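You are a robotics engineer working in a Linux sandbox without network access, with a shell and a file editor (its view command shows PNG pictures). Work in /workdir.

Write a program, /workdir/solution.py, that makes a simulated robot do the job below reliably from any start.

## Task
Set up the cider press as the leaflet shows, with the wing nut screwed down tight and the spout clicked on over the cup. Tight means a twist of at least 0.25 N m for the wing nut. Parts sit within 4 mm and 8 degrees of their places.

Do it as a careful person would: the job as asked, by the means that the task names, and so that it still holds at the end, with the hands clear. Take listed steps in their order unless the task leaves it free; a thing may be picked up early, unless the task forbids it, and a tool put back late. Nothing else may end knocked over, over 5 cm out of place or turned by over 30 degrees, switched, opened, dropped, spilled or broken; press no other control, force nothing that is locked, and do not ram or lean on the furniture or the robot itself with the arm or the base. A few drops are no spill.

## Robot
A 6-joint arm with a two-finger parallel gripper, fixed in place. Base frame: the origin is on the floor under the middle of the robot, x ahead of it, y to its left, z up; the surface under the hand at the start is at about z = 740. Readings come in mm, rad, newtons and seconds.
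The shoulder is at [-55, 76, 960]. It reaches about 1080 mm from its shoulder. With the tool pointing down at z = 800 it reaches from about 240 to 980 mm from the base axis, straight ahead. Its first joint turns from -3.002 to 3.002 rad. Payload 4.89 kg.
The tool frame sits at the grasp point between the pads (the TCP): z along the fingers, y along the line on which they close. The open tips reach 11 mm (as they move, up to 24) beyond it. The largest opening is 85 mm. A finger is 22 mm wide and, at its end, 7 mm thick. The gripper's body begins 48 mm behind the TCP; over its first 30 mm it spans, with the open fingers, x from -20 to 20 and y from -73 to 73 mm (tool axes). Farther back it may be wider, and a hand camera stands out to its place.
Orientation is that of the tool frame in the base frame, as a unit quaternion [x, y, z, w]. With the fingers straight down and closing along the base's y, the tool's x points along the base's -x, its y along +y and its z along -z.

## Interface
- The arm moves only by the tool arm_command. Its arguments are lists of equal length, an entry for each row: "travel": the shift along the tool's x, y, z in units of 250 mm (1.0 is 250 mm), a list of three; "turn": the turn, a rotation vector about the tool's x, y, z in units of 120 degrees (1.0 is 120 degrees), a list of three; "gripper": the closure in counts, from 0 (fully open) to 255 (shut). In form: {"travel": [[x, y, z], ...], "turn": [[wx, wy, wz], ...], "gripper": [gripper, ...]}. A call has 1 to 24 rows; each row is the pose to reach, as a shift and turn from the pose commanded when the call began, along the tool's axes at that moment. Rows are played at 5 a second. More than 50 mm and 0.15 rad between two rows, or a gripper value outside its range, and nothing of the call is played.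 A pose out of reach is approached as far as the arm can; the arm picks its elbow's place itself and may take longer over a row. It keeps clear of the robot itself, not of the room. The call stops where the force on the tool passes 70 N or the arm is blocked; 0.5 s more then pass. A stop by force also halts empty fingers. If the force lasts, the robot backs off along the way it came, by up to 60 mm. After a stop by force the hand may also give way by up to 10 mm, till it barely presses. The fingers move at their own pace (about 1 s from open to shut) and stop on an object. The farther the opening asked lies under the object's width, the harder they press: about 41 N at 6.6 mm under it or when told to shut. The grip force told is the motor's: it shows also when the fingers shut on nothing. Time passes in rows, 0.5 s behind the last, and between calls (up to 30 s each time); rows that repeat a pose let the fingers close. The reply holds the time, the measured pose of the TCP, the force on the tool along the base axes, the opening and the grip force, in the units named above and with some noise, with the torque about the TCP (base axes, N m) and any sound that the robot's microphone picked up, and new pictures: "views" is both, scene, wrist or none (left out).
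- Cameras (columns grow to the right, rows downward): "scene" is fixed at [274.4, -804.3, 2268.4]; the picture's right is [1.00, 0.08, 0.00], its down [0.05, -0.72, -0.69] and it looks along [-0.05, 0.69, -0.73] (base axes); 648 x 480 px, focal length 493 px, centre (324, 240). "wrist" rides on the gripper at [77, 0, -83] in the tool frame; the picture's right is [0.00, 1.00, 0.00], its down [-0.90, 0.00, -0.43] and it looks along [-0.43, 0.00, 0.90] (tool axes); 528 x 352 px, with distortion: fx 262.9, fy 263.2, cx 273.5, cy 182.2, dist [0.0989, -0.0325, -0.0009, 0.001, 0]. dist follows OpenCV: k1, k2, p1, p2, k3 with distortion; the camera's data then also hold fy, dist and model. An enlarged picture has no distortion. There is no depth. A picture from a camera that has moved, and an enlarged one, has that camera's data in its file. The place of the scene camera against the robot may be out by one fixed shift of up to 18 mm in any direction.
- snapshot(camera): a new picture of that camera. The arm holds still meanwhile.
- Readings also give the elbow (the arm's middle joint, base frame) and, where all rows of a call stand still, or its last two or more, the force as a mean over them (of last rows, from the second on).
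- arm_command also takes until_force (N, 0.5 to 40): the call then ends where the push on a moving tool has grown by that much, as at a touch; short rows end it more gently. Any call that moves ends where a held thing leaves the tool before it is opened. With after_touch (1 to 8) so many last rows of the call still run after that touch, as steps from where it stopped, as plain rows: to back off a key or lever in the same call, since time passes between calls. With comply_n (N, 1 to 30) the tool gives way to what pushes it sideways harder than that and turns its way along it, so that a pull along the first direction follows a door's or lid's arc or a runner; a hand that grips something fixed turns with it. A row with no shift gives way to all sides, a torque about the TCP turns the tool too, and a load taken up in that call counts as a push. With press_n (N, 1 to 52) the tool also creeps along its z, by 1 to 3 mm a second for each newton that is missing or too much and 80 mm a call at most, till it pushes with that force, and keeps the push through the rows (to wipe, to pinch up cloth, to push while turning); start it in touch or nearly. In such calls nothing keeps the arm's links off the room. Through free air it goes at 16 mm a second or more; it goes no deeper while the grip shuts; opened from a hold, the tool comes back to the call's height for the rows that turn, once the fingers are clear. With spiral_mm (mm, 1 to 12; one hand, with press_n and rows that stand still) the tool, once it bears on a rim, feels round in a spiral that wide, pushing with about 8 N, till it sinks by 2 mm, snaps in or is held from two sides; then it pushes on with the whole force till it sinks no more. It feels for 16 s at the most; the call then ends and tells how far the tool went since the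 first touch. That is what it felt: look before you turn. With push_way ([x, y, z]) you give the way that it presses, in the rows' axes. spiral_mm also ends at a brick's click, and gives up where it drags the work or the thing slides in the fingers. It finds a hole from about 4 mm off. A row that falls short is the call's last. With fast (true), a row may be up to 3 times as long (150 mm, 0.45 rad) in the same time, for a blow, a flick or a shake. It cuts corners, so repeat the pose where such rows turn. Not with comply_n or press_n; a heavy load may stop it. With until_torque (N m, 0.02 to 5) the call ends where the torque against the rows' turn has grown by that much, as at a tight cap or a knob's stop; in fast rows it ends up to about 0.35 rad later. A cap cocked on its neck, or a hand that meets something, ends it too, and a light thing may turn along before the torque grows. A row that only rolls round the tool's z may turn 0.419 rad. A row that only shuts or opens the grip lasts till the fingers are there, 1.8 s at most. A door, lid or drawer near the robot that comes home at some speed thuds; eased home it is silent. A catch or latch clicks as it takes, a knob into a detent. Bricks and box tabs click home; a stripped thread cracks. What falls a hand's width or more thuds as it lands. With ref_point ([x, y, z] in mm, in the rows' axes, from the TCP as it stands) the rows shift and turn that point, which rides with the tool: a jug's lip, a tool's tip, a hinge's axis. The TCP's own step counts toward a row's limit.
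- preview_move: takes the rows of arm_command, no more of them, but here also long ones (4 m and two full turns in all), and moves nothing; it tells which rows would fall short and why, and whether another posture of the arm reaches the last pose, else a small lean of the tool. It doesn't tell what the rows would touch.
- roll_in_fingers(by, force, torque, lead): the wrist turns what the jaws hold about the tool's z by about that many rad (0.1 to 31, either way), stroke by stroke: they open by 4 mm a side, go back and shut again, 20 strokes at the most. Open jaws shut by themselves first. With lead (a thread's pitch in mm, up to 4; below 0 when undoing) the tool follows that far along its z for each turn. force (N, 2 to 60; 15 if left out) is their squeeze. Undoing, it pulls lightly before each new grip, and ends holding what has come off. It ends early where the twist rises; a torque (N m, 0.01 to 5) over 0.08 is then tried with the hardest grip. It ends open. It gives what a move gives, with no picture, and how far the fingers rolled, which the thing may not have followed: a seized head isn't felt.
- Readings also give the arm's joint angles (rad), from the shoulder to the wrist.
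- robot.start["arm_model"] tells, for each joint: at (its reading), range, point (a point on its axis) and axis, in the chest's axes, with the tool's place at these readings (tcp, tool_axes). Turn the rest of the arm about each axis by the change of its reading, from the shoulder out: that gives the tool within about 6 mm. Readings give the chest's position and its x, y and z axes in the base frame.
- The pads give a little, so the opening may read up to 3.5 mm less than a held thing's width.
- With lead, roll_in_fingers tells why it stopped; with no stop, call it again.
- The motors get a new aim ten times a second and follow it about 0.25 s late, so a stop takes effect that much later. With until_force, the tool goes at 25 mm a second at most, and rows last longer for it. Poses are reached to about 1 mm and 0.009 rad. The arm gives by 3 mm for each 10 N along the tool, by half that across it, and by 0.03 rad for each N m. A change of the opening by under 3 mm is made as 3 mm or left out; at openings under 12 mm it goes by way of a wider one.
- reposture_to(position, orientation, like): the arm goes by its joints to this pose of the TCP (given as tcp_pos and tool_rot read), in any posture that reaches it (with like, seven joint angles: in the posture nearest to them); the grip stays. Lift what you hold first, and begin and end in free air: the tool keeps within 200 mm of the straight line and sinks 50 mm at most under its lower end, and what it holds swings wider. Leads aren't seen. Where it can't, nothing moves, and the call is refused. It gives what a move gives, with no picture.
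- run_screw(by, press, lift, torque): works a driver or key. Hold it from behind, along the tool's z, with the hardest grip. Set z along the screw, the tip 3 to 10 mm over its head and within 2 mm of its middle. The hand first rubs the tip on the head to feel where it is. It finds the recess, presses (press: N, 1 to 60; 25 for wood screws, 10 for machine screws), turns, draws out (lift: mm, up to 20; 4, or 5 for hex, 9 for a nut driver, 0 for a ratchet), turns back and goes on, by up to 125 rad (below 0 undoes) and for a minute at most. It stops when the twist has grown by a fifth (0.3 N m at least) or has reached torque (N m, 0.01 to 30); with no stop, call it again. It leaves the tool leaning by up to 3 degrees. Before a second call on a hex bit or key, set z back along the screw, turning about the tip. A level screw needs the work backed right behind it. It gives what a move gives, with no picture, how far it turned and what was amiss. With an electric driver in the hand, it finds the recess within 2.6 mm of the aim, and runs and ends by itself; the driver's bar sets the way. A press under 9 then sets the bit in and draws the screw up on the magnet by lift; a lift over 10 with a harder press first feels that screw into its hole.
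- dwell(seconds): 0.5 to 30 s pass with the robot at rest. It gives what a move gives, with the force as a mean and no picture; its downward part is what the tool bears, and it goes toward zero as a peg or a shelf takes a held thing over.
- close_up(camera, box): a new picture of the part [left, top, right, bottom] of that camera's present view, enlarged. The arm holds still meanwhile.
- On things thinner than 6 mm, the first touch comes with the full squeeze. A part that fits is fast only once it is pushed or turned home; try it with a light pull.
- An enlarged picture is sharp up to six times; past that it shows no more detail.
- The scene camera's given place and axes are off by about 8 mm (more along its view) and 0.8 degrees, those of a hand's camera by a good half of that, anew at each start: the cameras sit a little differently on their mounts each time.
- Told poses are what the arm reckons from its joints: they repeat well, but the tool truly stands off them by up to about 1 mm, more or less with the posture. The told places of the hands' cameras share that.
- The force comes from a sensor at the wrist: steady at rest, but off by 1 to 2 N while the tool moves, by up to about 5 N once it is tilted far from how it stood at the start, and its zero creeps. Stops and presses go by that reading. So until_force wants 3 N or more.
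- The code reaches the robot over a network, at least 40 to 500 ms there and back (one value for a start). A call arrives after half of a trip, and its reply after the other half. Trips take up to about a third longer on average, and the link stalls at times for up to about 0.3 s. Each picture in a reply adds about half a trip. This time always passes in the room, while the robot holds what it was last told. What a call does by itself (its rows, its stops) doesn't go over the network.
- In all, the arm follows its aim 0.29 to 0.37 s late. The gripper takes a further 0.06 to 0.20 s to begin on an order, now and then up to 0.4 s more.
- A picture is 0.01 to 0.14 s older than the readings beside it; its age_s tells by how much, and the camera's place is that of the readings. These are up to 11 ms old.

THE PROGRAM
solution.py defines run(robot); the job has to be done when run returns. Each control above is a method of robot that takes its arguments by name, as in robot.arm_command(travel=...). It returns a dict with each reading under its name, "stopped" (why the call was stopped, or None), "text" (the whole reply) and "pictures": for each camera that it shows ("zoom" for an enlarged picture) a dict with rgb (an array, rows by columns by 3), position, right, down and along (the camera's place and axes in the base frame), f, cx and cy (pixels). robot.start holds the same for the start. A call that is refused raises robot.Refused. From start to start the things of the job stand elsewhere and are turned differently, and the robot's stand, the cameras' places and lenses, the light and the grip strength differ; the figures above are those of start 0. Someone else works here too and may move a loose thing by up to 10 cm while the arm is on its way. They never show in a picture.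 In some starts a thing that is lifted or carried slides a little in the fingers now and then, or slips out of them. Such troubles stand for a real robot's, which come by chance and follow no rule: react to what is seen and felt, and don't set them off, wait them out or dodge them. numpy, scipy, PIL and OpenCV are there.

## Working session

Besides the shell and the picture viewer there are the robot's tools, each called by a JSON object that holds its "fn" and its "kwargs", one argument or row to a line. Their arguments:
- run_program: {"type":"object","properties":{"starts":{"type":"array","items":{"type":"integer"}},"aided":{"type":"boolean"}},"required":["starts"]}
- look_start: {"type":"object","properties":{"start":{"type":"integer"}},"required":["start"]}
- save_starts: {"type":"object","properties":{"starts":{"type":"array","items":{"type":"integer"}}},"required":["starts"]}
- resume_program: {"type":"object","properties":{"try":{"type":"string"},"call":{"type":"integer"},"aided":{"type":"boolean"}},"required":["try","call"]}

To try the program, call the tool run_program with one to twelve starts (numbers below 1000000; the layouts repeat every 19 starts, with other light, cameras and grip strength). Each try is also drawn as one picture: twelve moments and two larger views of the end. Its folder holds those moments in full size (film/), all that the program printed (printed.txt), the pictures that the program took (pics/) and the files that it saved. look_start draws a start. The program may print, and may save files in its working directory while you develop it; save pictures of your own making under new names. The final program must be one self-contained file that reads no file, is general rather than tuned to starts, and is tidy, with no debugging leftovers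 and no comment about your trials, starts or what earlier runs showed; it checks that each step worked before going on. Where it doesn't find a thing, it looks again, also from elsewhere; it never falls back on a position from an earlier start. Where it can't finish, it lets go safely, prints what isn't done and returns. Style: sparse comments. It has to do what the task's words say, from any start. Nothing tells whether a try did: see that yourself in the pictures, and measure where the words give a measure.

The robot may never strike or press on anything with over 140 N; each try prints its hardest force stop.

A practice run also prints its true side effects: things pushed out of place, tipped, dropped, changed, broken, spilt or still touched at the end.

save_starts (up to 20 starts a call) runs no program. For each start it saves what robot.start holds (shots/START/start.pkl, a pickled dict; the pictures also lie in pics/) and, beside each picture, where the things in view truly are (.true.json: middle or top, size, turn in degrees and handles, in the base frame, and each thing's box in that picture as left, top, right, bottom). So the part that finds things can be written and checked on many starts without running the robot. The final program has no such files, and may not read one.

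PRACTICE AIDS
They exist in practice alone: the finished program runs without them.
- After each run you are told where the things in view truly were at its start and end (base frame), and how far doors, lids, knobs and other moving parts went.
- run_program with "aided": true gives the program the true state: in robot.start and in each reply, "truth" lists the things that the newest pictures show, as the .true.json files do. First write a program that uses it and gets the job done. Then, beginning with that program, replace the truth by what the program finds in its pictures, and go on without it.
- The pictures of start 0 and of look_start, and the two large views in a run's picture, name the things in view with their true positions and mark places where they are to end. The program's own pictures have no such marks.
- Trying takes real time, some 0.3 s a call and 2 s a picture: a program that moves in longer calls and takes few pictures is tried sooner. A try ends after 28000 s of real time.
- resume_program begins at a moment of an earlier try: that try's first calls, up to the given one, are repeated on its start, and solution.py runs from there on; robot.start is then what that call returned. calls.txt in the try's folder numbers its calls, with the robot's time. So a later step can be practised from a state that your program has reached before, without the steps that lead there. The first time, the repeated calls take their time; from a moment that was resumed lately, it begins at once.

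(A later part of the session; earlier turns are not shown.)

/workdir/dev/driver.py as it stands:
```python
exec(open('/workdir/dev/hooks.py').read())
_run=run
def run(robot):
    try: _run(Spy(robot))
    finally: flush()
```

```bash
cd /workdir; ls; ls src dev runs; wc -l src/*; cat solution.py
```

```text
dev
pics
runs
shots
solution.py
src
start0
dev:
__pycache__
build.py
cam.py
common.py
driver.py
drops.py
fallback1.py
hooks.py
lib0.py
measure.py
offline.py
sheet.py
src_v1
stats.py

runs:
002_start0
003_start0
004_start0
005_start2
006_start0
007_start0
007_start1
007_start2
007_start3
007_start4
007_start5
007_start6
007_start7
007_start8
007_start9
008_start0
009_start0
010_start0
011_start0
012_start0
013_start1
014_start1
015_start1
016_start1
017_start0
017_start2
017_start3
018_start2
018_start3
018_start4
018_start5
018_start6
018_start7
019_start1
019_start10
019_start11
019_start12
019_start13
019_start14
019_start15
019_start16
019_start17
019_start3
019_start8
019_start9
020_start18
021_start3
022_start0
022_start12
022_start4
022_start9
023_start0
023_start12
023_start4
023_start9

src:
a_geom.py
b_parts.py
c_view.py
d_fit.py
e_arm.py
e_hand.py
f_job.py
  207 src/a_geom.py
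   60 src/b_parts.py
  127 src/c_view.py
  176 src/d_fit.py
  185 src/e_arm.py
  142 src/e_hand.py
  783 src/f_job.py
 1680 total
exec(open('/workdir/dev/driver.py').read())
exec(open('/workdir/dev/drops.py').read())
inject('AB',1,kinds=['half board','block','pressure plate','wing nut','cup','spout'])
```

```bash
cd /workdir; cat src/a_geom.py src/b_parts.py src/c_view.py
```

```text
"""Sets up the cider press: finds each part by fitting its outline in the hand camera's
pictures, plans a grip that is free at both ends, and seats the part by touch."""
import collections
import itertools

import cv2
import numpy as np
from scipy.spatial.transform import Rotation

X, Y, Z = np.eye(3)


# ---------------------------------------------------------------- poses

def turn(vector):
    return Rotation.from_rotvec(vector).as_matrix()


def about(axis, degrees):
    return turn(np.radians(degrees) * np.asarray(axis, float))


def rotvec(R):
    return Rotation.from_matrix(R).as_rotvec()


def pose(p=(0, 0, 0), R=np.eye(3)):
    T = np.eye(4)
    T[:3, :3], T[:3, 3] = R, p
    return T


def flat(x, y, z, heading=0.0):
    return pose((x, y, z), about(Z, heading))


def inv(T):
    return pose(-T[:3, :3].T @ T[:3, 3], T[:3, :3].T)


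def put(T, points):
    return np.asarray(points, float) @ T[:3, :3].T + T[:3, 3]


def moved(T, shift):
    return pose(T[:3, 3] + shift, T[:3, :3])


def nudged(T, d):
    return pose(T[:3, 3] + d[:3], turn(d[3:]) @ T[:3, :3])


def apart(T, U):
    """The nudge that takes U to T."""
    return np.r_[T[:3, 3] - U[:3, 3], rotvec(T[:3, :3] @ U[:3, :3].T)]


def lever(offset):
    """Turns a small nudge about one point into the same nudge about a point this far from it."""
    M = np.eye(6)
    M[:3, 3:] = np.cross(offset, np.eye(3))
    return M


def heading(T):
    return np.degrees(np.arctan2(T[1, 0], T[0, 0]))


def lean(T):
    return np.degrees(np.arccos(np.clip(T[2, 2], -1, 1)))


def wrap(angle, period=360.0):
    return (angle + period / 2) % period - period / 2


def norm(v):
    return np.linalg.norm(v, axis=-1)


def unit(v):
    return v / np.maximum(norm(v), 1e-12)[..., None]


# ---------------------------------------------------------------- shapes

def prism(outline, lo, hi, axes='xyz'):
    """An outline in the first two axes, drawn out from lo to hi along the third."""
    n = len(outline)
    v = np.array([(a, b, c) for c in (lo, hi) for a, b in outline], float)
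    faces = [list(range(n))[::-1], list(range(n, 2 * n))]
    faces += [[i, (i + 1) % n, (i + 1) % n + n, i + n] for i in range(n)]
    return v[:, [axes.index(a) for a in 'xyz']], faces


def box(x0, x1, y0, y1, z0, z1):
    return prism([(x0, y0), (x1, y0), (x1, y1), (x0, y1)], z0, z1)


def lathe(profile, n=32, span=None):
    """A closed (radius, height) profile swept round z, fully or over a span of degrees."""
    m = len(profile)
    a = np.radians(np.linspace(*span, n + 1) if span else np.arange(n) * 360 / n)
    v = np.array([(r * np.cos(t), r * np.sin(t), z) for t in a for r, z in profile])
    faces = [[i * m + j, (i + 1) % len(a) * m + j, (i + 1) % len(a) * m + (j + 1) % m, i * m + (j + 1) % m]
             for i in range(n) for j in range(m)]
    if span:
        faces += [list(range(m)), list(range(n * m, n * m + m))[::-1]]
    return v, faces


def placed(solid, T):
    return put(T, solid[0]), solid[1]


def both_ways(solid):
    return [solid, placed(solid, flat(0, 0, 0, 180))]


def mirrored(half):
    return list(half) + [(-a, b) for a, b in half[::-1]]


class Shape:
    """A union of closed solids, with what is needed to tell which edges a camera sees."""

    def __init__(self, *solids):
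        self.solids = solids
        verts, faces = [], []
        for v, fs in solids:
            volume = sum(np.linalg.det(v[[f[0], f[i], f[i + 1]]]) for f in fs for i in range(1, len(f) - 1))
            faces += [[i + len(verts) for i in (f if volume > 0 else f[::-1])] for f in fs]
            verts += list(v)
        self.v = v = np.array(verts)
        fan = np.array([(k, f[0], f[i], f[i + 1]) for k, f in enumerate(faces) for i in range(1, len(f) - 1)])
        self.owner, self.tris = fan[:, 0], fan[:, 1:]
        a, b, c = v[self.tris].transpose(1, 0, 2)
        area = np.cross(b - a, c - a)
        total = np.zeros((len(faces), 3))
        np.add.at(total, self.owner, area)
        self.normals = unit(total)
        self.anchors = v[[f[0] for f in faces]]
        self.signs = np.sign(np.sum(area * self.normals[self.owner], 1))
        sides = {}
        for k, f in enumerate(faces):
            for i, j in zip(f, f[1:] + f[:1]):
                sides.setdefault((min(i, j), max(i, j)), []).append(k)
        self.edges, self.sides = np.array(list(sides)), np.array(list(sides.values()))
        self.sharp = np.sum(self.normals[self.sides[:, 0]] * self.normals[self.sides[:, 1]], 1) < 0.85
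        self.middle = (v.min(0) + v.max(0)) / 2
        self.radius = norm(v - self.middle).max()
        self.clouds = {}

    def facing(self, eye):
        return np.sum(self.normals * (eye - self.anchors), 1) > 0

    def hides(self, eye, points, slack=0.5):
        use = self.facing(eye)[self.owner]
        a, b, c = (self.v[self.tris[use]] - eye).transpose(1, 0, 2)
        sign = self.signs[use]
        d = points - eye
        d = (d * (1 - slack / norm(d))[:, None]).astype(np.float32)
        hit = np.ones((len(d), len(a)), bool)
        for p, q in ((a, b), (b, c), (c, a)):
            hit &= d @ (np.cross(p, q) * sign[:, None]).T.astype(np.float32) < 0
        n = self.normals[self.owner[use]]
        hit &= d @ n.T.astype(np.float32) < np.sum(n * a, 1)
        return hit @ sign > 0.5

    def outline(self, eye, spacing):
        """Points on the edges seen from eye, as (edge, share of its length)."""
        front = self.facing(eye)[self.sides]
        edge = np.flatnonzero((front[:, 0] != front[:, 1]) | (front[:, 0] & self.sharp))
        a, b = self.v[self.edges[edge]].transpose(1, 0, 2)
        length = norm(np.cross(b - a, unit(a - eye))) + 1e-9
        ends = np.cumsum(length)
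        at = np.arange(spacing / 2, ends[-1], spacing)
        i = np.searchsorted(ends, at)
        edge, share = edge[i], 1 - (ends[i] - at) / length[i]
        seen = ~self.hides(eye, self.on(edge, share)[0])
        return edge[seen], share[seen]

    def on(self, edge, share):
        a, b = self.v[self.edges[edge]].transpose(1, 0, 2)
        return a + (b - a) * share[:, None], unit(b - a)

    def cloud(self, step=2.5):
        """Points all over the surface."""
        if step not in self.clouds:
            points = []
            for i, j in self.edges:
                n = int(norm(self.v[i] - self.v[j]) / step) + 2
                points.append(np.linspace(self.v[i], self.v[j], n))
            for k in np.flatnonzero(self.normals[:, 2] > 0.9):
                corners = self.v[self.tris[self.owner == k]]
                lo, hi = corners.min((0, 1)), corners.max((0, 1))
                grid = np.mgrid[lo[0]:hi[0]:2 * step, lo[1]:hi[1]:2 * step].reshape(2, -1).T
                count = np.zeros(len(grid))
                for tri, sign in zip(corners[:, :, :2], self.signs[self.owner == k]):
                    e, d = np.roll(tri, -1, 0) - tri, grid[:, None] - tri
                    count += sign * np.all(sign * (e[:, 0] * d[..., 1] - e[:, 1] * d[..., 0]) > 0, 1)
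                grid = grid[count > 0.5]
                points.append(np.c_[grid, np.full(len(grid), (lo[2] + hi[2]) / 2)])
            points = np.vstack(points)
            self.clouds[step] = points[np.unique(np.round(points / step * 1.5), axis=0, return_index=True)[1]]
        return self.clouds[step]


# ---------------------------------------------------------------- the press and its parts (mm)

def notched(length, top):
    return [(13, top), (14, top - 4), (34, top - 4), (35.1, top), (length, top)]


def hubbed(radius, thickness, hub):
    return Shape(lathe([(7.7, 0), (radius, 0), (radius, thickness), (hub, thickness), (hub, 20), (8.7, 20), (7.7, 19)], 32))


def tray_shape(a, b):
    def ring(inset):
        r = 18 - inset
        return [(sx * (a - 18) + r * np.cos(t), sy * (b - 18) + r * np.sin(t))
                for k, (sx, sy) in enumerate(((1, 1), (-1, 1), (-1, -1), (1, -1)))
                for t in np.radians(90 * k + np.linspace(0, 90, 5))]
    rings = [[(x, y, z) for x, y in ring(inset)] for inset, z in ((3, 0), (0, 10), (2, 14), (6, 14), (10, 6))]
    n = len(rings[0])
    faces = [[k * n + i, k * n + (i + 1) % n, (k + 1) * n + (i + 1) % n, (k + 1) * n + i] for k in range(4) for i in range(n)]
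    return Shape((np.vstack(rings), faces + [list(range(n))[::-1], list(range(4 * n, 5 * n))]))


POST_TOP = 223.4
RING_Y = -124.2
ARC = np.radians(np.linspace(9, 171, 19))
TUB = Shape(*[placed(box(54.1, 59.9, -7.7, 7.7, 0, 75), flat(0, 0, 0, 18 * i)) for i in range(20)],
            lathe([(12, 1), (54.1, 1), (54.1, 56.3), (12, 56.3)], 20))
LUGS = Shape(*both_ways(box(44.6, 54.1, -7, 7, 56, 72.2)), *both_ways(box(59.9, 74, -6.1, 6.1, 2.8, 19.6)))
SHAPES = {
    'stand': Shape(
        box(-90, 90, -158, 90, 0, 13),
        lathe([(78, 67), (82.3, 67), (82.3, 83.1), (78, 83.1)], 30, (-78.75, 258.75)),
        lathe([(0.01, 62), (80.6, 62), (80.6, 67.1), (0.01, 67.1)]),
        lathe([(0.01, 67), (7, 67), (7, 218.8), (4.55, POST_TOP), (0.01, POST_TOP)], 16),
        placed(lathe([(23, 13), (28.2, 13), (28.2, 17.3), (24.2, 17.3), (23, 15.5)], 24), flat(0, RING_Y, 0)),
        prism(mirrored([(17.9, 57.8), (17.9, 77.4), (14.95, 77.4), (14.95, 63.2)]), -94.2, -79, 'xzy'),
        *[solid for k in (1, -1) for solid in both_ways(
            prism([(13.1 * k, 67), (13.1 * k, 83), (9.5 * k, 83), (7.15 * k, 79), (7.15 * k, 67)], 66, 78, 'yzx'))]),
    'drain plate': hubbed(62.4, 4, 10.5),
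    'basket': Shape(*TUB.solids, *LUGS.solids),
    'half board': Shape(
        prism(52.5 * np.c_[np.cos(ARC), np.sin(ARC)], 0, 13.6),
        prism(mirrored(notched(40.25, 28) + [(40.25, 13.6)]), 14.9, 33.05, 'xzy')),
    'block': Shape(prism(mirrored(notched(41.15, 22) + [(x, 22 - z) for x, z in notched(41.15, 22)[::-1]]),
                         -9.08, 9.08, 'xzy')),
    'pressure plate': hubbed(33.1, 7, 14.05),
    'wing nut': Shape(
        lathe([(7.4, 0), (14.15, 0), (14.15, 20), (8.5, 20), (7.4, 18.9)], 24),
        *both_ways(prism([(12.5, 2.4), (34.8, 13), (37.2, 26), (26.1, 29), (12.5, 20)], -3.55, 3.55, 'xzy'))),
    'cup': Shape(lathe([(0.01, 0), (22, 0), (22, 7.4), (26.6, 16.5), (27.6, 31), (27.65, 40), (24.5, 40),
                        (19.1, 4.9), (0.01, 4.9)], 28)),
    'spout': Shape(prism(mirrored([(6.1, -17.4), (14, -9.4), (14, 18)]), 0, 3.1),
                   box(11.1, 14, -1.9, 17, 3.1, 24), box(-14, -11.1, -1.9, 17, 3.1, 24)),
    'tray': tray_shape(145, 135),
}
# The turn after which a thing looks the same again; 0 for round ones.
PERIOD = {'stand': 360, 'drain plate': 0, 'basket': 180, 'half board': 360, 'block': 180, 'pressure plate': 0,
          'wing nut': 180, 'cup': 0, 'spout': 360, 'tray': 180}


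# ---------------------------------------------------------------- pictures

BINS = 12


def edge_maps(image):
    """For each of BINS directions, how surely an edge of that direction passes through each pixel."""
    gx, gy = (cv2.Sobel(image, cv2.CV_32F, *d, scale=1 / 8) for d in ((1, 0), (0, 1)))
    a, b = np.sum(gx * gx - gy * gy, 2), np.sum(2 * gx * gy, 2)
    power = np.hypot(a, b) + 1e-9
    size = np.sqrt(power)
    ridge = np.clip(1.6 * size / (cv2.dilate(size, np.ones((5, 5))) + 1e-6) - 0.45, 0, 1)
    strength = np.clip((size - 0.012) / 0.07, 0, 1) ** 0.5 * ridge
    angles = np.arange(BINS) * 2 * np.pi / BINS
    return [(200 * strength * np.maximum((a * np.cos(t) + b * np.sin(t)) / power, 0) ** 3).astype(np.uint8) for t in angles]


def bin_of(ways):
    return np.round((np.arctan2(ways[:, 1], ways[:, 0]) / np.pi + 0.5) * BINS).astype(int) % BINS


class View:
    """A picture without distortion; told is the camera's pose as the robot gives it."""

    def __init__(self, picture):
        self.told = pose(picture['position'], np.column_stack([picture[k] for k in ('right', 'down', 'along')]))
        self.told[:3, :3] = Rotation.from_matrix(self.told[:3, :3]).as_matrix()
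        self.f = np.array([picture['f'], picture.get('fy', picture['f'])], float)
        self.c = np.array([picture['cx'], picture['cy']], float) - 0.5
        rgb = np.ascontiguousarray(picture['rgb'])
        if np.any(picture.get('dist', 0)):
            K = np.array([[self.f[0], 0, self.c[0]], [0, self.f[1], self.c[1]], [0, 0, 1]])
            rgb = cv2.undistort(rgb, K, np.array(picture['dist'], float))
        self.rgb = rgb
        self.size = np.array(rgb.shape[1::-1])
        self.tone = np.log(cv2.GaussianBlur(rgb.astype(np.float32), (0, 0), 0.8) + 25)
        self.maps, self.blockers = {}, []
        self.correct(np.eye(4))

    def correct(self, mount):
        self.T = self.told @ mount
        self.eye = self.T[:3, 3]

    def local(self, points):
        return (points - self.eye) @ self.T[:3, :3]

    def pixel(self, points):
        q = self.local(points)
        return q[..., :2] / np.maximum(q[..., 2:], 1.0) * self.f + self.c

    def ground(self, pixels, z):
        xy = (np.asarray(pixels, float) - self.c) / self.f
        d = np.concatenate([xy, np.ones_like(xy[..., :1])], -1) @ self.T[:3, :3].T
        return self.eye + d * (z - self.eye[2]) / d[..., 2:]

    def inside(self, pixels, margin=3):
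        return np.all((pixels > margin) & (pixels < self.size - 1 - margin), -1)

    def scale(self, point):
        """Pixels to the millimetre there."""
        return self.f[0] / max(self.local(point)[2], 30.0)

    def edges(self, width):
        """The edge maps, smeared over this many pixels and with an empty border."""
        if width not in self.maps:
            if width == 0:
                self.maps[0] = edge_maps(self.tone)
            else:
                disc = cv2.getStructuringElement(cv2.MORPH_ELLIPSE, (2 * width - 1, 2 * width - 1))
                maps = [cv2.GaussianBlur(cv2.dilate(m, disc), (0, 0), 0.6 * width) for m in self.edges(0)]
                self.maps[width] = np.pad(maps, ((0, 0), (1, 1), (1, 1)))
        return self.maps[width]

    def sample(self, image, pixels):
        return cv2.remap(image, pixels.astype(np.float32), None, cv2.INTER_LINEAR, borderMode=cv2.BORDER_REPLICATE)


class Trace:
    """The visible edge points of a posed shape in one view, and the picture's edges beside them."""

    def __init__(self, view, shape, T, blockers=(), count=350):
        self.view = view
        eye = put(inv(T), view.eye)
        spacing = max(2.5 / view.scale(put(T, shape.middle)), shape.radius * 12 / count)
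        edge, share = shape.outline(eye, spacing)
        world = put(T, shape.on(edge, share)[0])
        seen = view.inside(view.pixel(world), 6) & (view.local(world)[:, 2] > 20)
        for other, U in (*view.blockers, *blockers):
            seen[seen] = ~other.hides(put(inv(U), view.eye), put(inv(U), world[seen]))
        self.edge, self.share = edge[seen], share[seen]
        self.points, self.ways = shape.on(self.edge, self.share)
        self.shown = seen.mean() if len(seen) else 0.0

    def match(self, T, reach):
        """For each point: the offset in pixels to the likeliest edge within reach, and its strength."""
        view = self.view
        self.world = put(T, self.points)
        self.at = view.pixel(self.world)
        way = unit(view.pixel(put(T, self.points + 0.2 * self.ways)) - self.at)
        self.across = way[:, ::-1] * [1, -1]
        k = int(np.ceil(reach)) + 3
        steps = np.arange(-k, k + 1.0)
        line = self.at[:, None] + steps[:, None] * self.across[:, None]
        rows = [view.sample(view.tone, line + s * way[:, None]) for s in (-2, 0, 2)]
        band = sum(rows) / 3
        slope = norm(band[:, 2:] - band[:, :-2]) / 2
        slope -= 0.5 * norm(rows[2] - rows[0])[:, 1:-1] / 4
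        mid, left, right = slope[:, 1:-1], slope[:, :-2], slope[:, 2:]
        offset = steps[2:-2] + 0.5 * (right - left) / np.maximum(2 * mid - left - right, 1e-6)
        peak = (mid >= left) & (mid > right) & (np.abs(offset) <= reach + 0.5)
        strength = np.where(peak, np.clip((mid - 0.008) / 0.06, 0, None) ** 0.5, 0)
        merit = np.minimum(strength, 1.6) * np.exp(-0.5 * (np.where(peak, offset, 0) / (0.6 * reach + 0.3)) ** 2)
        best = merit.argmax(1)
        i = np.arange(len(best))
        self.strength = np.minimum(strength[i, best], 1) * view.inside(self.at)
        self.offset = np.where(self.strength > 0, offset[i, best], 0)

    def weights(self, width):
        return self.strength / (1 + (self.offset / width) ** 2) ** 2

    def slopes(self):
        """How the offset across each edge changes with a shift of its point, in base axes."""
        q = self.view.local(self.world)
        g = self.across * self.view.f / q[:, 2:]
        return np.c_[g, -np.sum(g * q[:, :2], 1) / q[:, 2]] @ self.view.T[:3, :3].T
```

```bash
cd /workdir; cat src/d_fit.py src/e_arm.py
```

```text
def agreement(trace, T):
    """For each point of a trace, how well an edge in the picture bears it out (0 to 1)."""
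    width = max(0.8, 0.3 * trace.view.scale(T[:3, 3]))
    trace.match(T, 2 * width)
    return trace.strength * np.exp(-0.5 * (trace.offset / width) ** 2)


def traces_of(shape, T, views, blockers, count):
    return [t for t in (Trace(view, shape, T, blockers, count) for view in views) if len(t.points) > 12]


def search(traces, T, spread, size):
    """The best pose near T, out of a swarm that is drawn together round by round."""
    random = np.random.default_rng(0)
    tables = []
    for t in traces:
        t.match(T, 1)
        use = np.linspace(0, len(t.at) - 1, min(len(t.at), 220 // len(traces) + 30)).astype(int)
        flow = [t.view.pixel(put(nudged(T, 0.01 * d), t.points[use])) - t.at[use] for d in spread.T]
        tables.append((t.view, t.at[use] + 1.5, bin_of(t.across[use, ::-1] * [-1, 1]), np.float32(flow) * 100))
    scale = np.mean([t.view.scale(T[:3, 3]) for t in traces])
    effect = np.mean([np.sqrt(np.mean(flow ** 2, (1, 2))) for *_, flow in tables], 0) + 1e-9
    swarm = random.normal(size=(6000, 6)).astype(np.float32)
    swarm[0] = 0
    for share in (1, 0.7, 0.5, 0.35, 0.25):
        width = int(np.clip(round(share * scale * np.clip(size / 25, 1.2, 2.5)), 1, 9))
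        merit = -0.004 * np.sum(swarm ** 2, 1)
        for view, at, bins, flow in tables:
            i, j = (np.clip((at[:, k] + swarm @ flow[..., k]).astype(int), 0, view.size[k] + 1) for k in (0, 1))
            merit += view.edges(width)[bins, j, i].mean(1) / 200 / len(tables)
        best = swarm[np.argsort(-merit)[:80]]
        jitter = random.normal(size=(2000, 6)) * np.minimum(0.5, 0.6 * width / effect)
        swarm = np.vstack([best, np.repeat(best, 25, 0) + jitter]).astype(np.float32)
    return nudged(T, spread @ best[0])


def fit(shape, belief, views, doubt, frame=None, blockers=(), count=350):
    """Moves a shape onto the edges in the views. doubt: how far it may be from the belief, in mm along
    and degrees about the frame's axes. Returns the pose and how well the pictures bear it out."""
    frame = pose(belief[:3, 3]) if frame is None else frame
    spread = lever(belief[:3, 3] - frame[:3, 3]) @ np.kron(np.eye(2), frame[:3, :3])
    spread = spread * np.maximum(np.r_[doubt[:3], np.radians(doubt[3:])], 1e-4)
    prior = np.linalg.inv(spread @ spread.T)
    traces = traces_of(shape, belief, views, blockers, count)
    if not traces:
        return belief, 0.0
    T = search(traces, belief, spread, shape.radius)
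    traces = traces_of(shape, T, views, blockers, count)
    if not traces:
        return T, 0.0
    for reach in (1.5, 1.5, 1.2, 1, 0.8, 0.8, 0.6, 0.6):
        A = prior.copy()
        b = -prior @ apart(T, belief)
        for t in traces:
            pixels = max(1.5, reach * t.view.scale(T[:3, 3]))
            t.match(T, pixels)
            g = t.slopes()
            J = np.c_[g, np.cross(t.world - T[:3, 3], g)]
            w = t.weights(max(0.8, pixels / 2)) * min(1, 80 / len(g)) / max(1, pixels / 3) ** 2
            A += J.T @ (J * w[:, None])
            b += J.T @ (w * t.offset)
        T = nudged(T, np.linalg.solve(A, b))
    return T, float(np.concatenate([agreement(t, T) for t in traces]).mean())


def by_lugs(T, views, blockers):
    """The basket's staves look the same after a turn by any number of them; its lugs tell how it stands."""
    def merit(U):
        return sum(np.sum(agreement(t, U) - 0.3) for t in traces_of(LUGS, U, views, [(TUB, U), *blockers], 700))

    note('lugs', [round(merit(T @ flat(0, 0, 0, a))) for a in range(0, 180, 18)])
    return max((T @ flat(0, 0, 0, a) for a in range(0, 180, 18)), key=merit)


class Plan:
    """A view redrawn as seen from straight above, level by level, as maps of edge direction.
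    The edges of known things count less."""

    def __init__(self, view, z, cell, around=None, extent=900, known=()):
        self.view, self.z, self.cell, self.maps = view, z, cell, {}
        self.weight = np.ones(view.tone.shape[:2], np.float32)
        for shape, T in known:
            width = max(2, round(1.5 * view.scale(T[:3, 3])))
            for i, j in view.pixel(put(T, Trace(view, shape, T, count=3000).points)):
                cv2.circle(self.weight, (round(i), round(j)), width, 0.4, -1)
        w, h = view.size
        corners = view.ground([(0, 0), (w, 0), (w, h), (0, h)], z)[:, :2]
        middle = view.ground((w / 2, h / 2), z) if around is None else np.r_[around[:2], z]
        self.lo = np.maximum(corners.min(0), middle[:2] - extent)
        hi = np.maximum(np.minimum(corners.max(0), middle[:2] + extent), self.lo + 4 * cell)
        self.grid = np.stack(np.meshgrid(*[np.arange(a, b, cell) for a, b in zip(self.lo, hi)]), -1)
        blur = 0.4 * cell * view.scale(middle)
        self.tone = cv2.GaussianBlur(view.tone, (0, 0), blur) if blur > 0.8 else view.tone

    def edges(self, level):
        if level not in self.maps:
            at = self.view.pixel(np.dstack([self.grid, np.full(self.grid.shape[:2], self.z + level)]))
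            maps = edge_maps(self.view.sample(self.tone, at))
            weight = self.view.sample(self.weight, at) * self.view.inside(at)
            self.maps[level] = [cv2.dilate((m * weight).astype(np.uint8), np.ones((3, 3))) for m in maps]
        return self.maps[level]

    def candidates(self, shape, period, count, rest=np.eye(4)):
        """The best places for a shape that stands at this height, by its edges as seen from above."""
        eye = put(inv(rest), put(rest, shape.middle) + [0.3, 0.2, 3000])
        points, ways = shape.on(*shape.outline(eye, max(2 * self.cell, shape.radius / 14)))
        points, ways = put(rest, points), ways @ rest[:3, :3].T
        keep = np.flatnonzero(np.abs(ways[:, 2]) < 0.7)
        keep = keep[np.linspace(0, len(keep) - 1, min(len(keep), 160)).astype(int)]
        points, ways = points[keep], ways[keep]
        middle = put(rest, shape.middle) * [1, 1, 0]
        points = points - middle
        pad = int(norm(points[:, :2]).max() / self.cell) + 2
        levels = (np.round(points[:, 2] / 4) * 4).astype(int)
        maps = {k: [np.pad(m, pad) for m in self.edges(k)] for k in set(levels)}
        h, w = self.grid.shape[:2]
        best, best_heading = np.zeros((h, w), np.uint16), np.zeros((h, w))
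        for angle in np.linspace(0, period, max(1, int(np.radians(period) * pad / 2.5)), endpoint=False):
            R = about(Z, angle)
            cells = np.round(points @ R.T / self.cell).astype(int) + pad
            total = np.zeros((h, w), np.uint16)
            for (i, j, _), level, k in zip(cells, levels, bin_of(ways @ R.T)):
                total += maps[level][k][j:j + h, i:i + w]
            best_heading[total > best] = angle
            np.maximum(best, total, out=best)
        smooth = cv2.GaussianBlur(best.astype(np.float32), (0, 0), 0.7) + best
        found = []
        for _ in range(count):
            j, i = np.unravel_index(smooth.argmax(), smooth.shape)
            T = flat(*self.grid[j, i], self.z, best_heading[j, i]) @ pose(-middle) @ rest
            found.append((T, best[j, i] / 200 / len(points)))
            cv2.circle(smooth, (int(i), int(j)), max(3, pad // 4), 0, -1)
        return found


def fit_mount(shape, T, views, mount):
    """Finds how the camera really sits on the hand, and the pose of a level shape seen in all views."""
    sigma = np.r_[[1e3, 1e3, 5], [1e-5, 1e-5, 10], [6] * 3, np.radians([0.6] * 3)]
    marks = [(view, seen, shape.v[::max(1, len(shape.v) // 60)]) for view, seen in views]
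    start = T

    def step(rows):
        nonlocal T, mount
        A = np.diag(sigma ** -2.0)
        b = -A @ np.r_[T[:3, 3] - start[:3, 3], 0, 0, 0, mount[:3, 3], rotvec(mount[:3, :3])]
        for view, world, g, offset, w in rows:
            local = g @ view.T[:3, :3]
            J = np.c_[g, np.cross(world - T[:3, 3], g), -local, -np.cross(view.local(world), local)]
            A += J.T @ (J * w[:, None])
            b += J.T @ (w * offset)
        d = np.linalg.solve(A, b)
        T, mount = nudged(T, d[:6]), mount @ pose(d[6:9], turn(d[9:]))
        for view, _ in views:
            view.correct(mount)

    local = [view.local(put(seen, points)) for view, seen, points in marks]
    for _ in range(4):
        rows = []
        for (view, _, points), q in zip(marks, local):
            world = put(T, points)
            miss = q - view.local(world)
            for k, weight in enumerate((1, 1, 0.3)):
                g = np.tile(view.T[:3, k], (len(world), 1))
                rows.append((view, world, g, miss[:, k], np.full(len(world), 0.1 * weight)))
        step(rows)
    traces = [Trace(view, shape, T, count=700) for view, _ in views]
    for reach in (2, 2, 1.5, 1.5, 1, 1, 1, 0.8, 0.8, 0.8):
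        rows = []
        for t in traces:
            pixels = max(1.5, reach * t.view.scale(T[:3, 3]))
            t.match(T, pixels)
            rows.append((t.view, t.world, t.slopes(), t.offset, t.weights(max(0.8, pixels / 2)) * 80 / len(t.world)))
        step(rows)
    return T, mount, [float(agreement(t, T).mean()) for t in traces]


# ---------------------------------------------------------------- arm

KNUCKLE = 65.0
JITTER = np.diag([0.45] * 3 + [0.004] * 3) ** 2


class Trouble(Exception):
    """The job can't go on."""


class Slip(Exception):
    """The held part has left the fingers."""


def upright(bearing, tilt=0.0, toward=None):
    """The tool pointing down with its camera looking along bearing, the tips leaning out by tilt."""
    way = bearing if toward is None else toward
    return about(about(Z, way) @ -Y, tilt) @ about(Z, bearing) @ np.diag([-1.0, 1, -1])


def counts(width):
    return int(np.clip(round((85.3 - width) / 0.337), 0, 255))


class Arm:
    def __init__(self, robot):
        self.robot = robot
        start = robot.start
        model = start['arm_model']
        p = np.array(model['point']) + start['chest position']
        tcp = np.array(model['tcp']) + start['chest position']
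        side, along = np.array(model['axis'][1]), np.array(model['tool_axes'][2])
        self.base = p[0]
        self.hand = (tcp - p[5]) @ along
        self.offset = (p[5] - p[0]) @ side
        self.link = abs((tcp - p[4]) @ np.array(model['axis'][5]))
        self.stretch = norm(np.cross(p[3] - p[1], side)) + norm(np.cross(p[4] - p[3], side))
        self.roll_limit = model['range'][6][1] - 0.06
        self.read(start)
        self.aim, self.doubt, self.grip = self.T, JITTER, counts(self.width)
        told = View(start['pictures']['wrist'])
        self.lens = inv(self.T) @ told.told
        self.focal, self.centre, self.frame = told.f, told.c + 0.5, told.size
        self.mount, self.holds = np.eye(4), None

    def read(self, reply):
        self.T = pose(reply['tcp_pos'], Rotation.from_quat(reply['tool_rot']).as_matrix())
        self.force, self.moment = np.array(reply['force']), np.array(reply['moment'])
        self.width, self.squeeze = reply['gripper_width'], reply['grip_force']
        self.stopped, self.text = reply['stopped'], reply['text']
        return reply

    def wrist(self, p, z):
        w = p - self.hand * z - self.base
        q = np.arctan2(w[1], w[0]) - np.arcsin(min(1.0, self.offset / norm(w[:2])))
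        side = np.array([-np.sin(q), np.cos(q), 0])
        return w, side, unit(np.cross(z, side))

    def knuckles(self, T):
        """The middles of the two wrist housings."""
        w, _, out = self.wrist(T[:3, 3], T[:3, 2])
        return self.base + [w, w - self.link * out]

    def roll(self, T):
        out = self.wrist(T[:3, 3], T[:3, 2])[2]
        return np.arctan2(T[:3, 1] @ out, T[:3, 1] @ np.cross(out, T[:3, 2]))

    def spare(self, T):
        """How much reach is left at this pose; below zero where the arm can't take it."""
        if abs(self.roll(T)) > self.roll_limit:
            return -100.0
        w, side, out = self.wrist(T[:3, 3], T[:3, 2])
        span = norm(np.cross(w - self.link * out, side))
        return min(self.stretch - 8 - span, span - 230)

    def within_reach(self, T):
        """The pose, drawn in toward the base or out from it as far as the arm needs."""
        way = unit((T[:3, 3] - self.base) * [1, 1, 0]) * (-1 if norm(T[:2, 3]) > 600 else 1)
        shifts = (moved(T, way * d) for d in range(0, 240, 3))
        return T if abs(self.roll(T)) > self.roll_limit else next((U for U in shifts if self.spare(U) > 0), T)

    def between(self, A, B, step=45.0, free=False, turning=0.13):
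        """Rows from A to B. The hand turns about the vertical, the way round that the wrist allows."""
        D = B[:3, :3] @ A[:3, :3].T
        twist = np.arctan2(D[1, 0] - D[0, 1], D[0, 0] + D[1, 1])
        swing = rotvec(D @ turn(-twist * Z))
        if abs(twist) > 0.3:
            allowed = np.arctan2(*B[1::-1, 3]) - np.arctan2(*A[1::-1, 3]) + self.roll(A) - self.roll(B)
            twist = allowed + wrap(twist - allowed, 2 * np.pi)
        shift = B[:3, 3] - A[:3, 3]
        n = int(max(norm(shift) / step, (abs(twist) + norm(swing)) / turning) * (5 if free else 1)) + 1
        poses = [pose(A[:3, 3] + shift * s, turn(swing * s) @ turn(twist * s * Z) @ A[:3, :3])
                 for s in np.arange(1, n) / n] + [B]
        if not free:
            return poses
        poses = [self.within_reach(T) for T in poses[:-1]] + [B]
        rows = [A]
        for T, ahead in zip(poses, poses[1:]):
            D = inv(rows[-1]) @ ahead
            if norm(D[:3, 3]) > step or norm(rotvec(D[:3, :3])) > turning:
                rows.append(T)
        return rows[1:] + [B]

    def follow(self, rows, in_air):
        """Keeps track of the commanded pose, which the tool meets only to about a millimetre."""
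        before, self.aim = self.aim, rows[-1]
        if self.stopped:
            fine = [T for A, B in zip([before] + rows, rows) for T in self.between(A, B, 0.1, turning=0.002)]
            self.aim = min(fine, key=lambda T: norm(apart(self.T, T) * [1, 1, 1, 100, 100, 100]))
            self.doubt = self.doubt + np.outer(*[apart(rows[-1], before) / (len(fine) + 1) * 5] * 2)
        carried = lever(self.aim[:3, 3] - before[:3, 3])
        self.doubt = carried @ self.doubt @ carried.T + JITTER / 100
        miss = apart(self.T, self.aim)
        if (in_air or self.stopped) and (norm(miss[:3]) > 4 or norm(miss[3:]) > 0.04):
            self.aim, self.doubt = self.T, JITTER
        elif in_air:
            gain = self.doubt @ np.linalg.inv(self.doubt + JITTER)
            self.aim, self.doubt = nudged(self.aim, gain @ miss), self.doubt - gain @ self.doubt

    def play(self, poses, in_air=False, **options):
        while poses:
            steps = [inv(self.aim) @ T for T in poses[:24]]
            steps = list(itertools.takewhile(lambda D: norm(rotvec(D[:3, :3])) < 1.7, steps))
            rows, poses = poses[:len(steps)], poses[len(steps):]
            self.read(self.robot.arm_command(
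                travel=[(D[:3, 3] / 250).tolist() for D in steps],
                turn=[(rotvec(D[:3, :3]) / np.radians(120)).tolist() for D in steps],
                gripper=[self.grip] * len(steps), **options))
            self.follow(rows, in_air and not self.stopped)
            if self.holds and (self.width < self.holds - 5 or 'left the tool' in self.text):
                self.holds = None
                raise Slip
            if self.stopped or (poses and norm(apart(self.aim, rows[-1]) * [1, 1, 1, 300, 300, 300]) > 4):
                return False
        return True

    def go(self, *targets, step=45.0, free=False, **options):
        rows, last = [], self.aim
        for T in targets:
            rows += self.between(last, T, step, free)
            last = T
        return self.play(rows + [last], in_air=free or not options, **options)

    def lift(self, height, step=25.0):
        self.go(self.within_reach(moved(self.aim, height * Z)), step=step)

    def nudge(self, shift):
        self.play([moved(self.aim, shift)] * 2)

    def jaws(self, width):
        self.grip, self.holds = counts(width), None
        self.play([self.aim])

    def grasp(self, width, leeway=0.0):
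        """Shuts on something of this width. Returns whether it is there."""
        self.jaws(width - 12 - leeway)
        if max(1.5, width - 4 - leeway) < self.width < width + 2.5 + leeway and self.squeeze > 5:
            self.holds = self.width
        return bool(self.holds)

    def look(self, points=None, margin=0.0):
        """An enlarged picture from the hand's camera that takes in these points."""
        lo, hi = np.zeros(2), self.frame.astype(float)
        if points is not None:
            q = put(inv(self.T @ self.lens @ self.mount), points)
            q[:, 2] = np.maximum(q[:, 2], 30)
            at = q[:, :2] / q[:, 2:] * self.focal + self.centre
            pad = margin * self.focal[0] / np.median(q[:, 2])
            a, b = np.clip(at.min(0) - pad, lo, hi), np.clip(at.max(0) + pad, lo, hi)
            half = self.frame / 2 * np.clip(((b - a) / self.frame).max(), 1 / 6, 1)
            middle = np.clip((a + b) / 2, half, hi - half)
            lo, hi = middle - half, middle + half
        reply = self.robot.close_up(camera='wrist', box=[float(v) for v in (*lo, *hi)])
        view = View(reply['pictures']['zoom'])
        # The camera's told place may be shifted against the tool's; only its axes are taken as told.
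        view.told[:3, 3] = self.T[:3, 3] + view.told[:3, :3] @ self.lens[:3, :3].T @ self.lens[:3, 3]
        view.correct(self.mount)
        return view

    def aimed(self, point, R, distance, below=0.0):
        """The tool's pose that has the point this far from the camera, and so many degrees under its axis."""
        ray = self.lens[:3, :3] @ about(X, -below) @ Z
        return pose(point - R @ (self.lens[:3, 3] + distance * ray), R)
```

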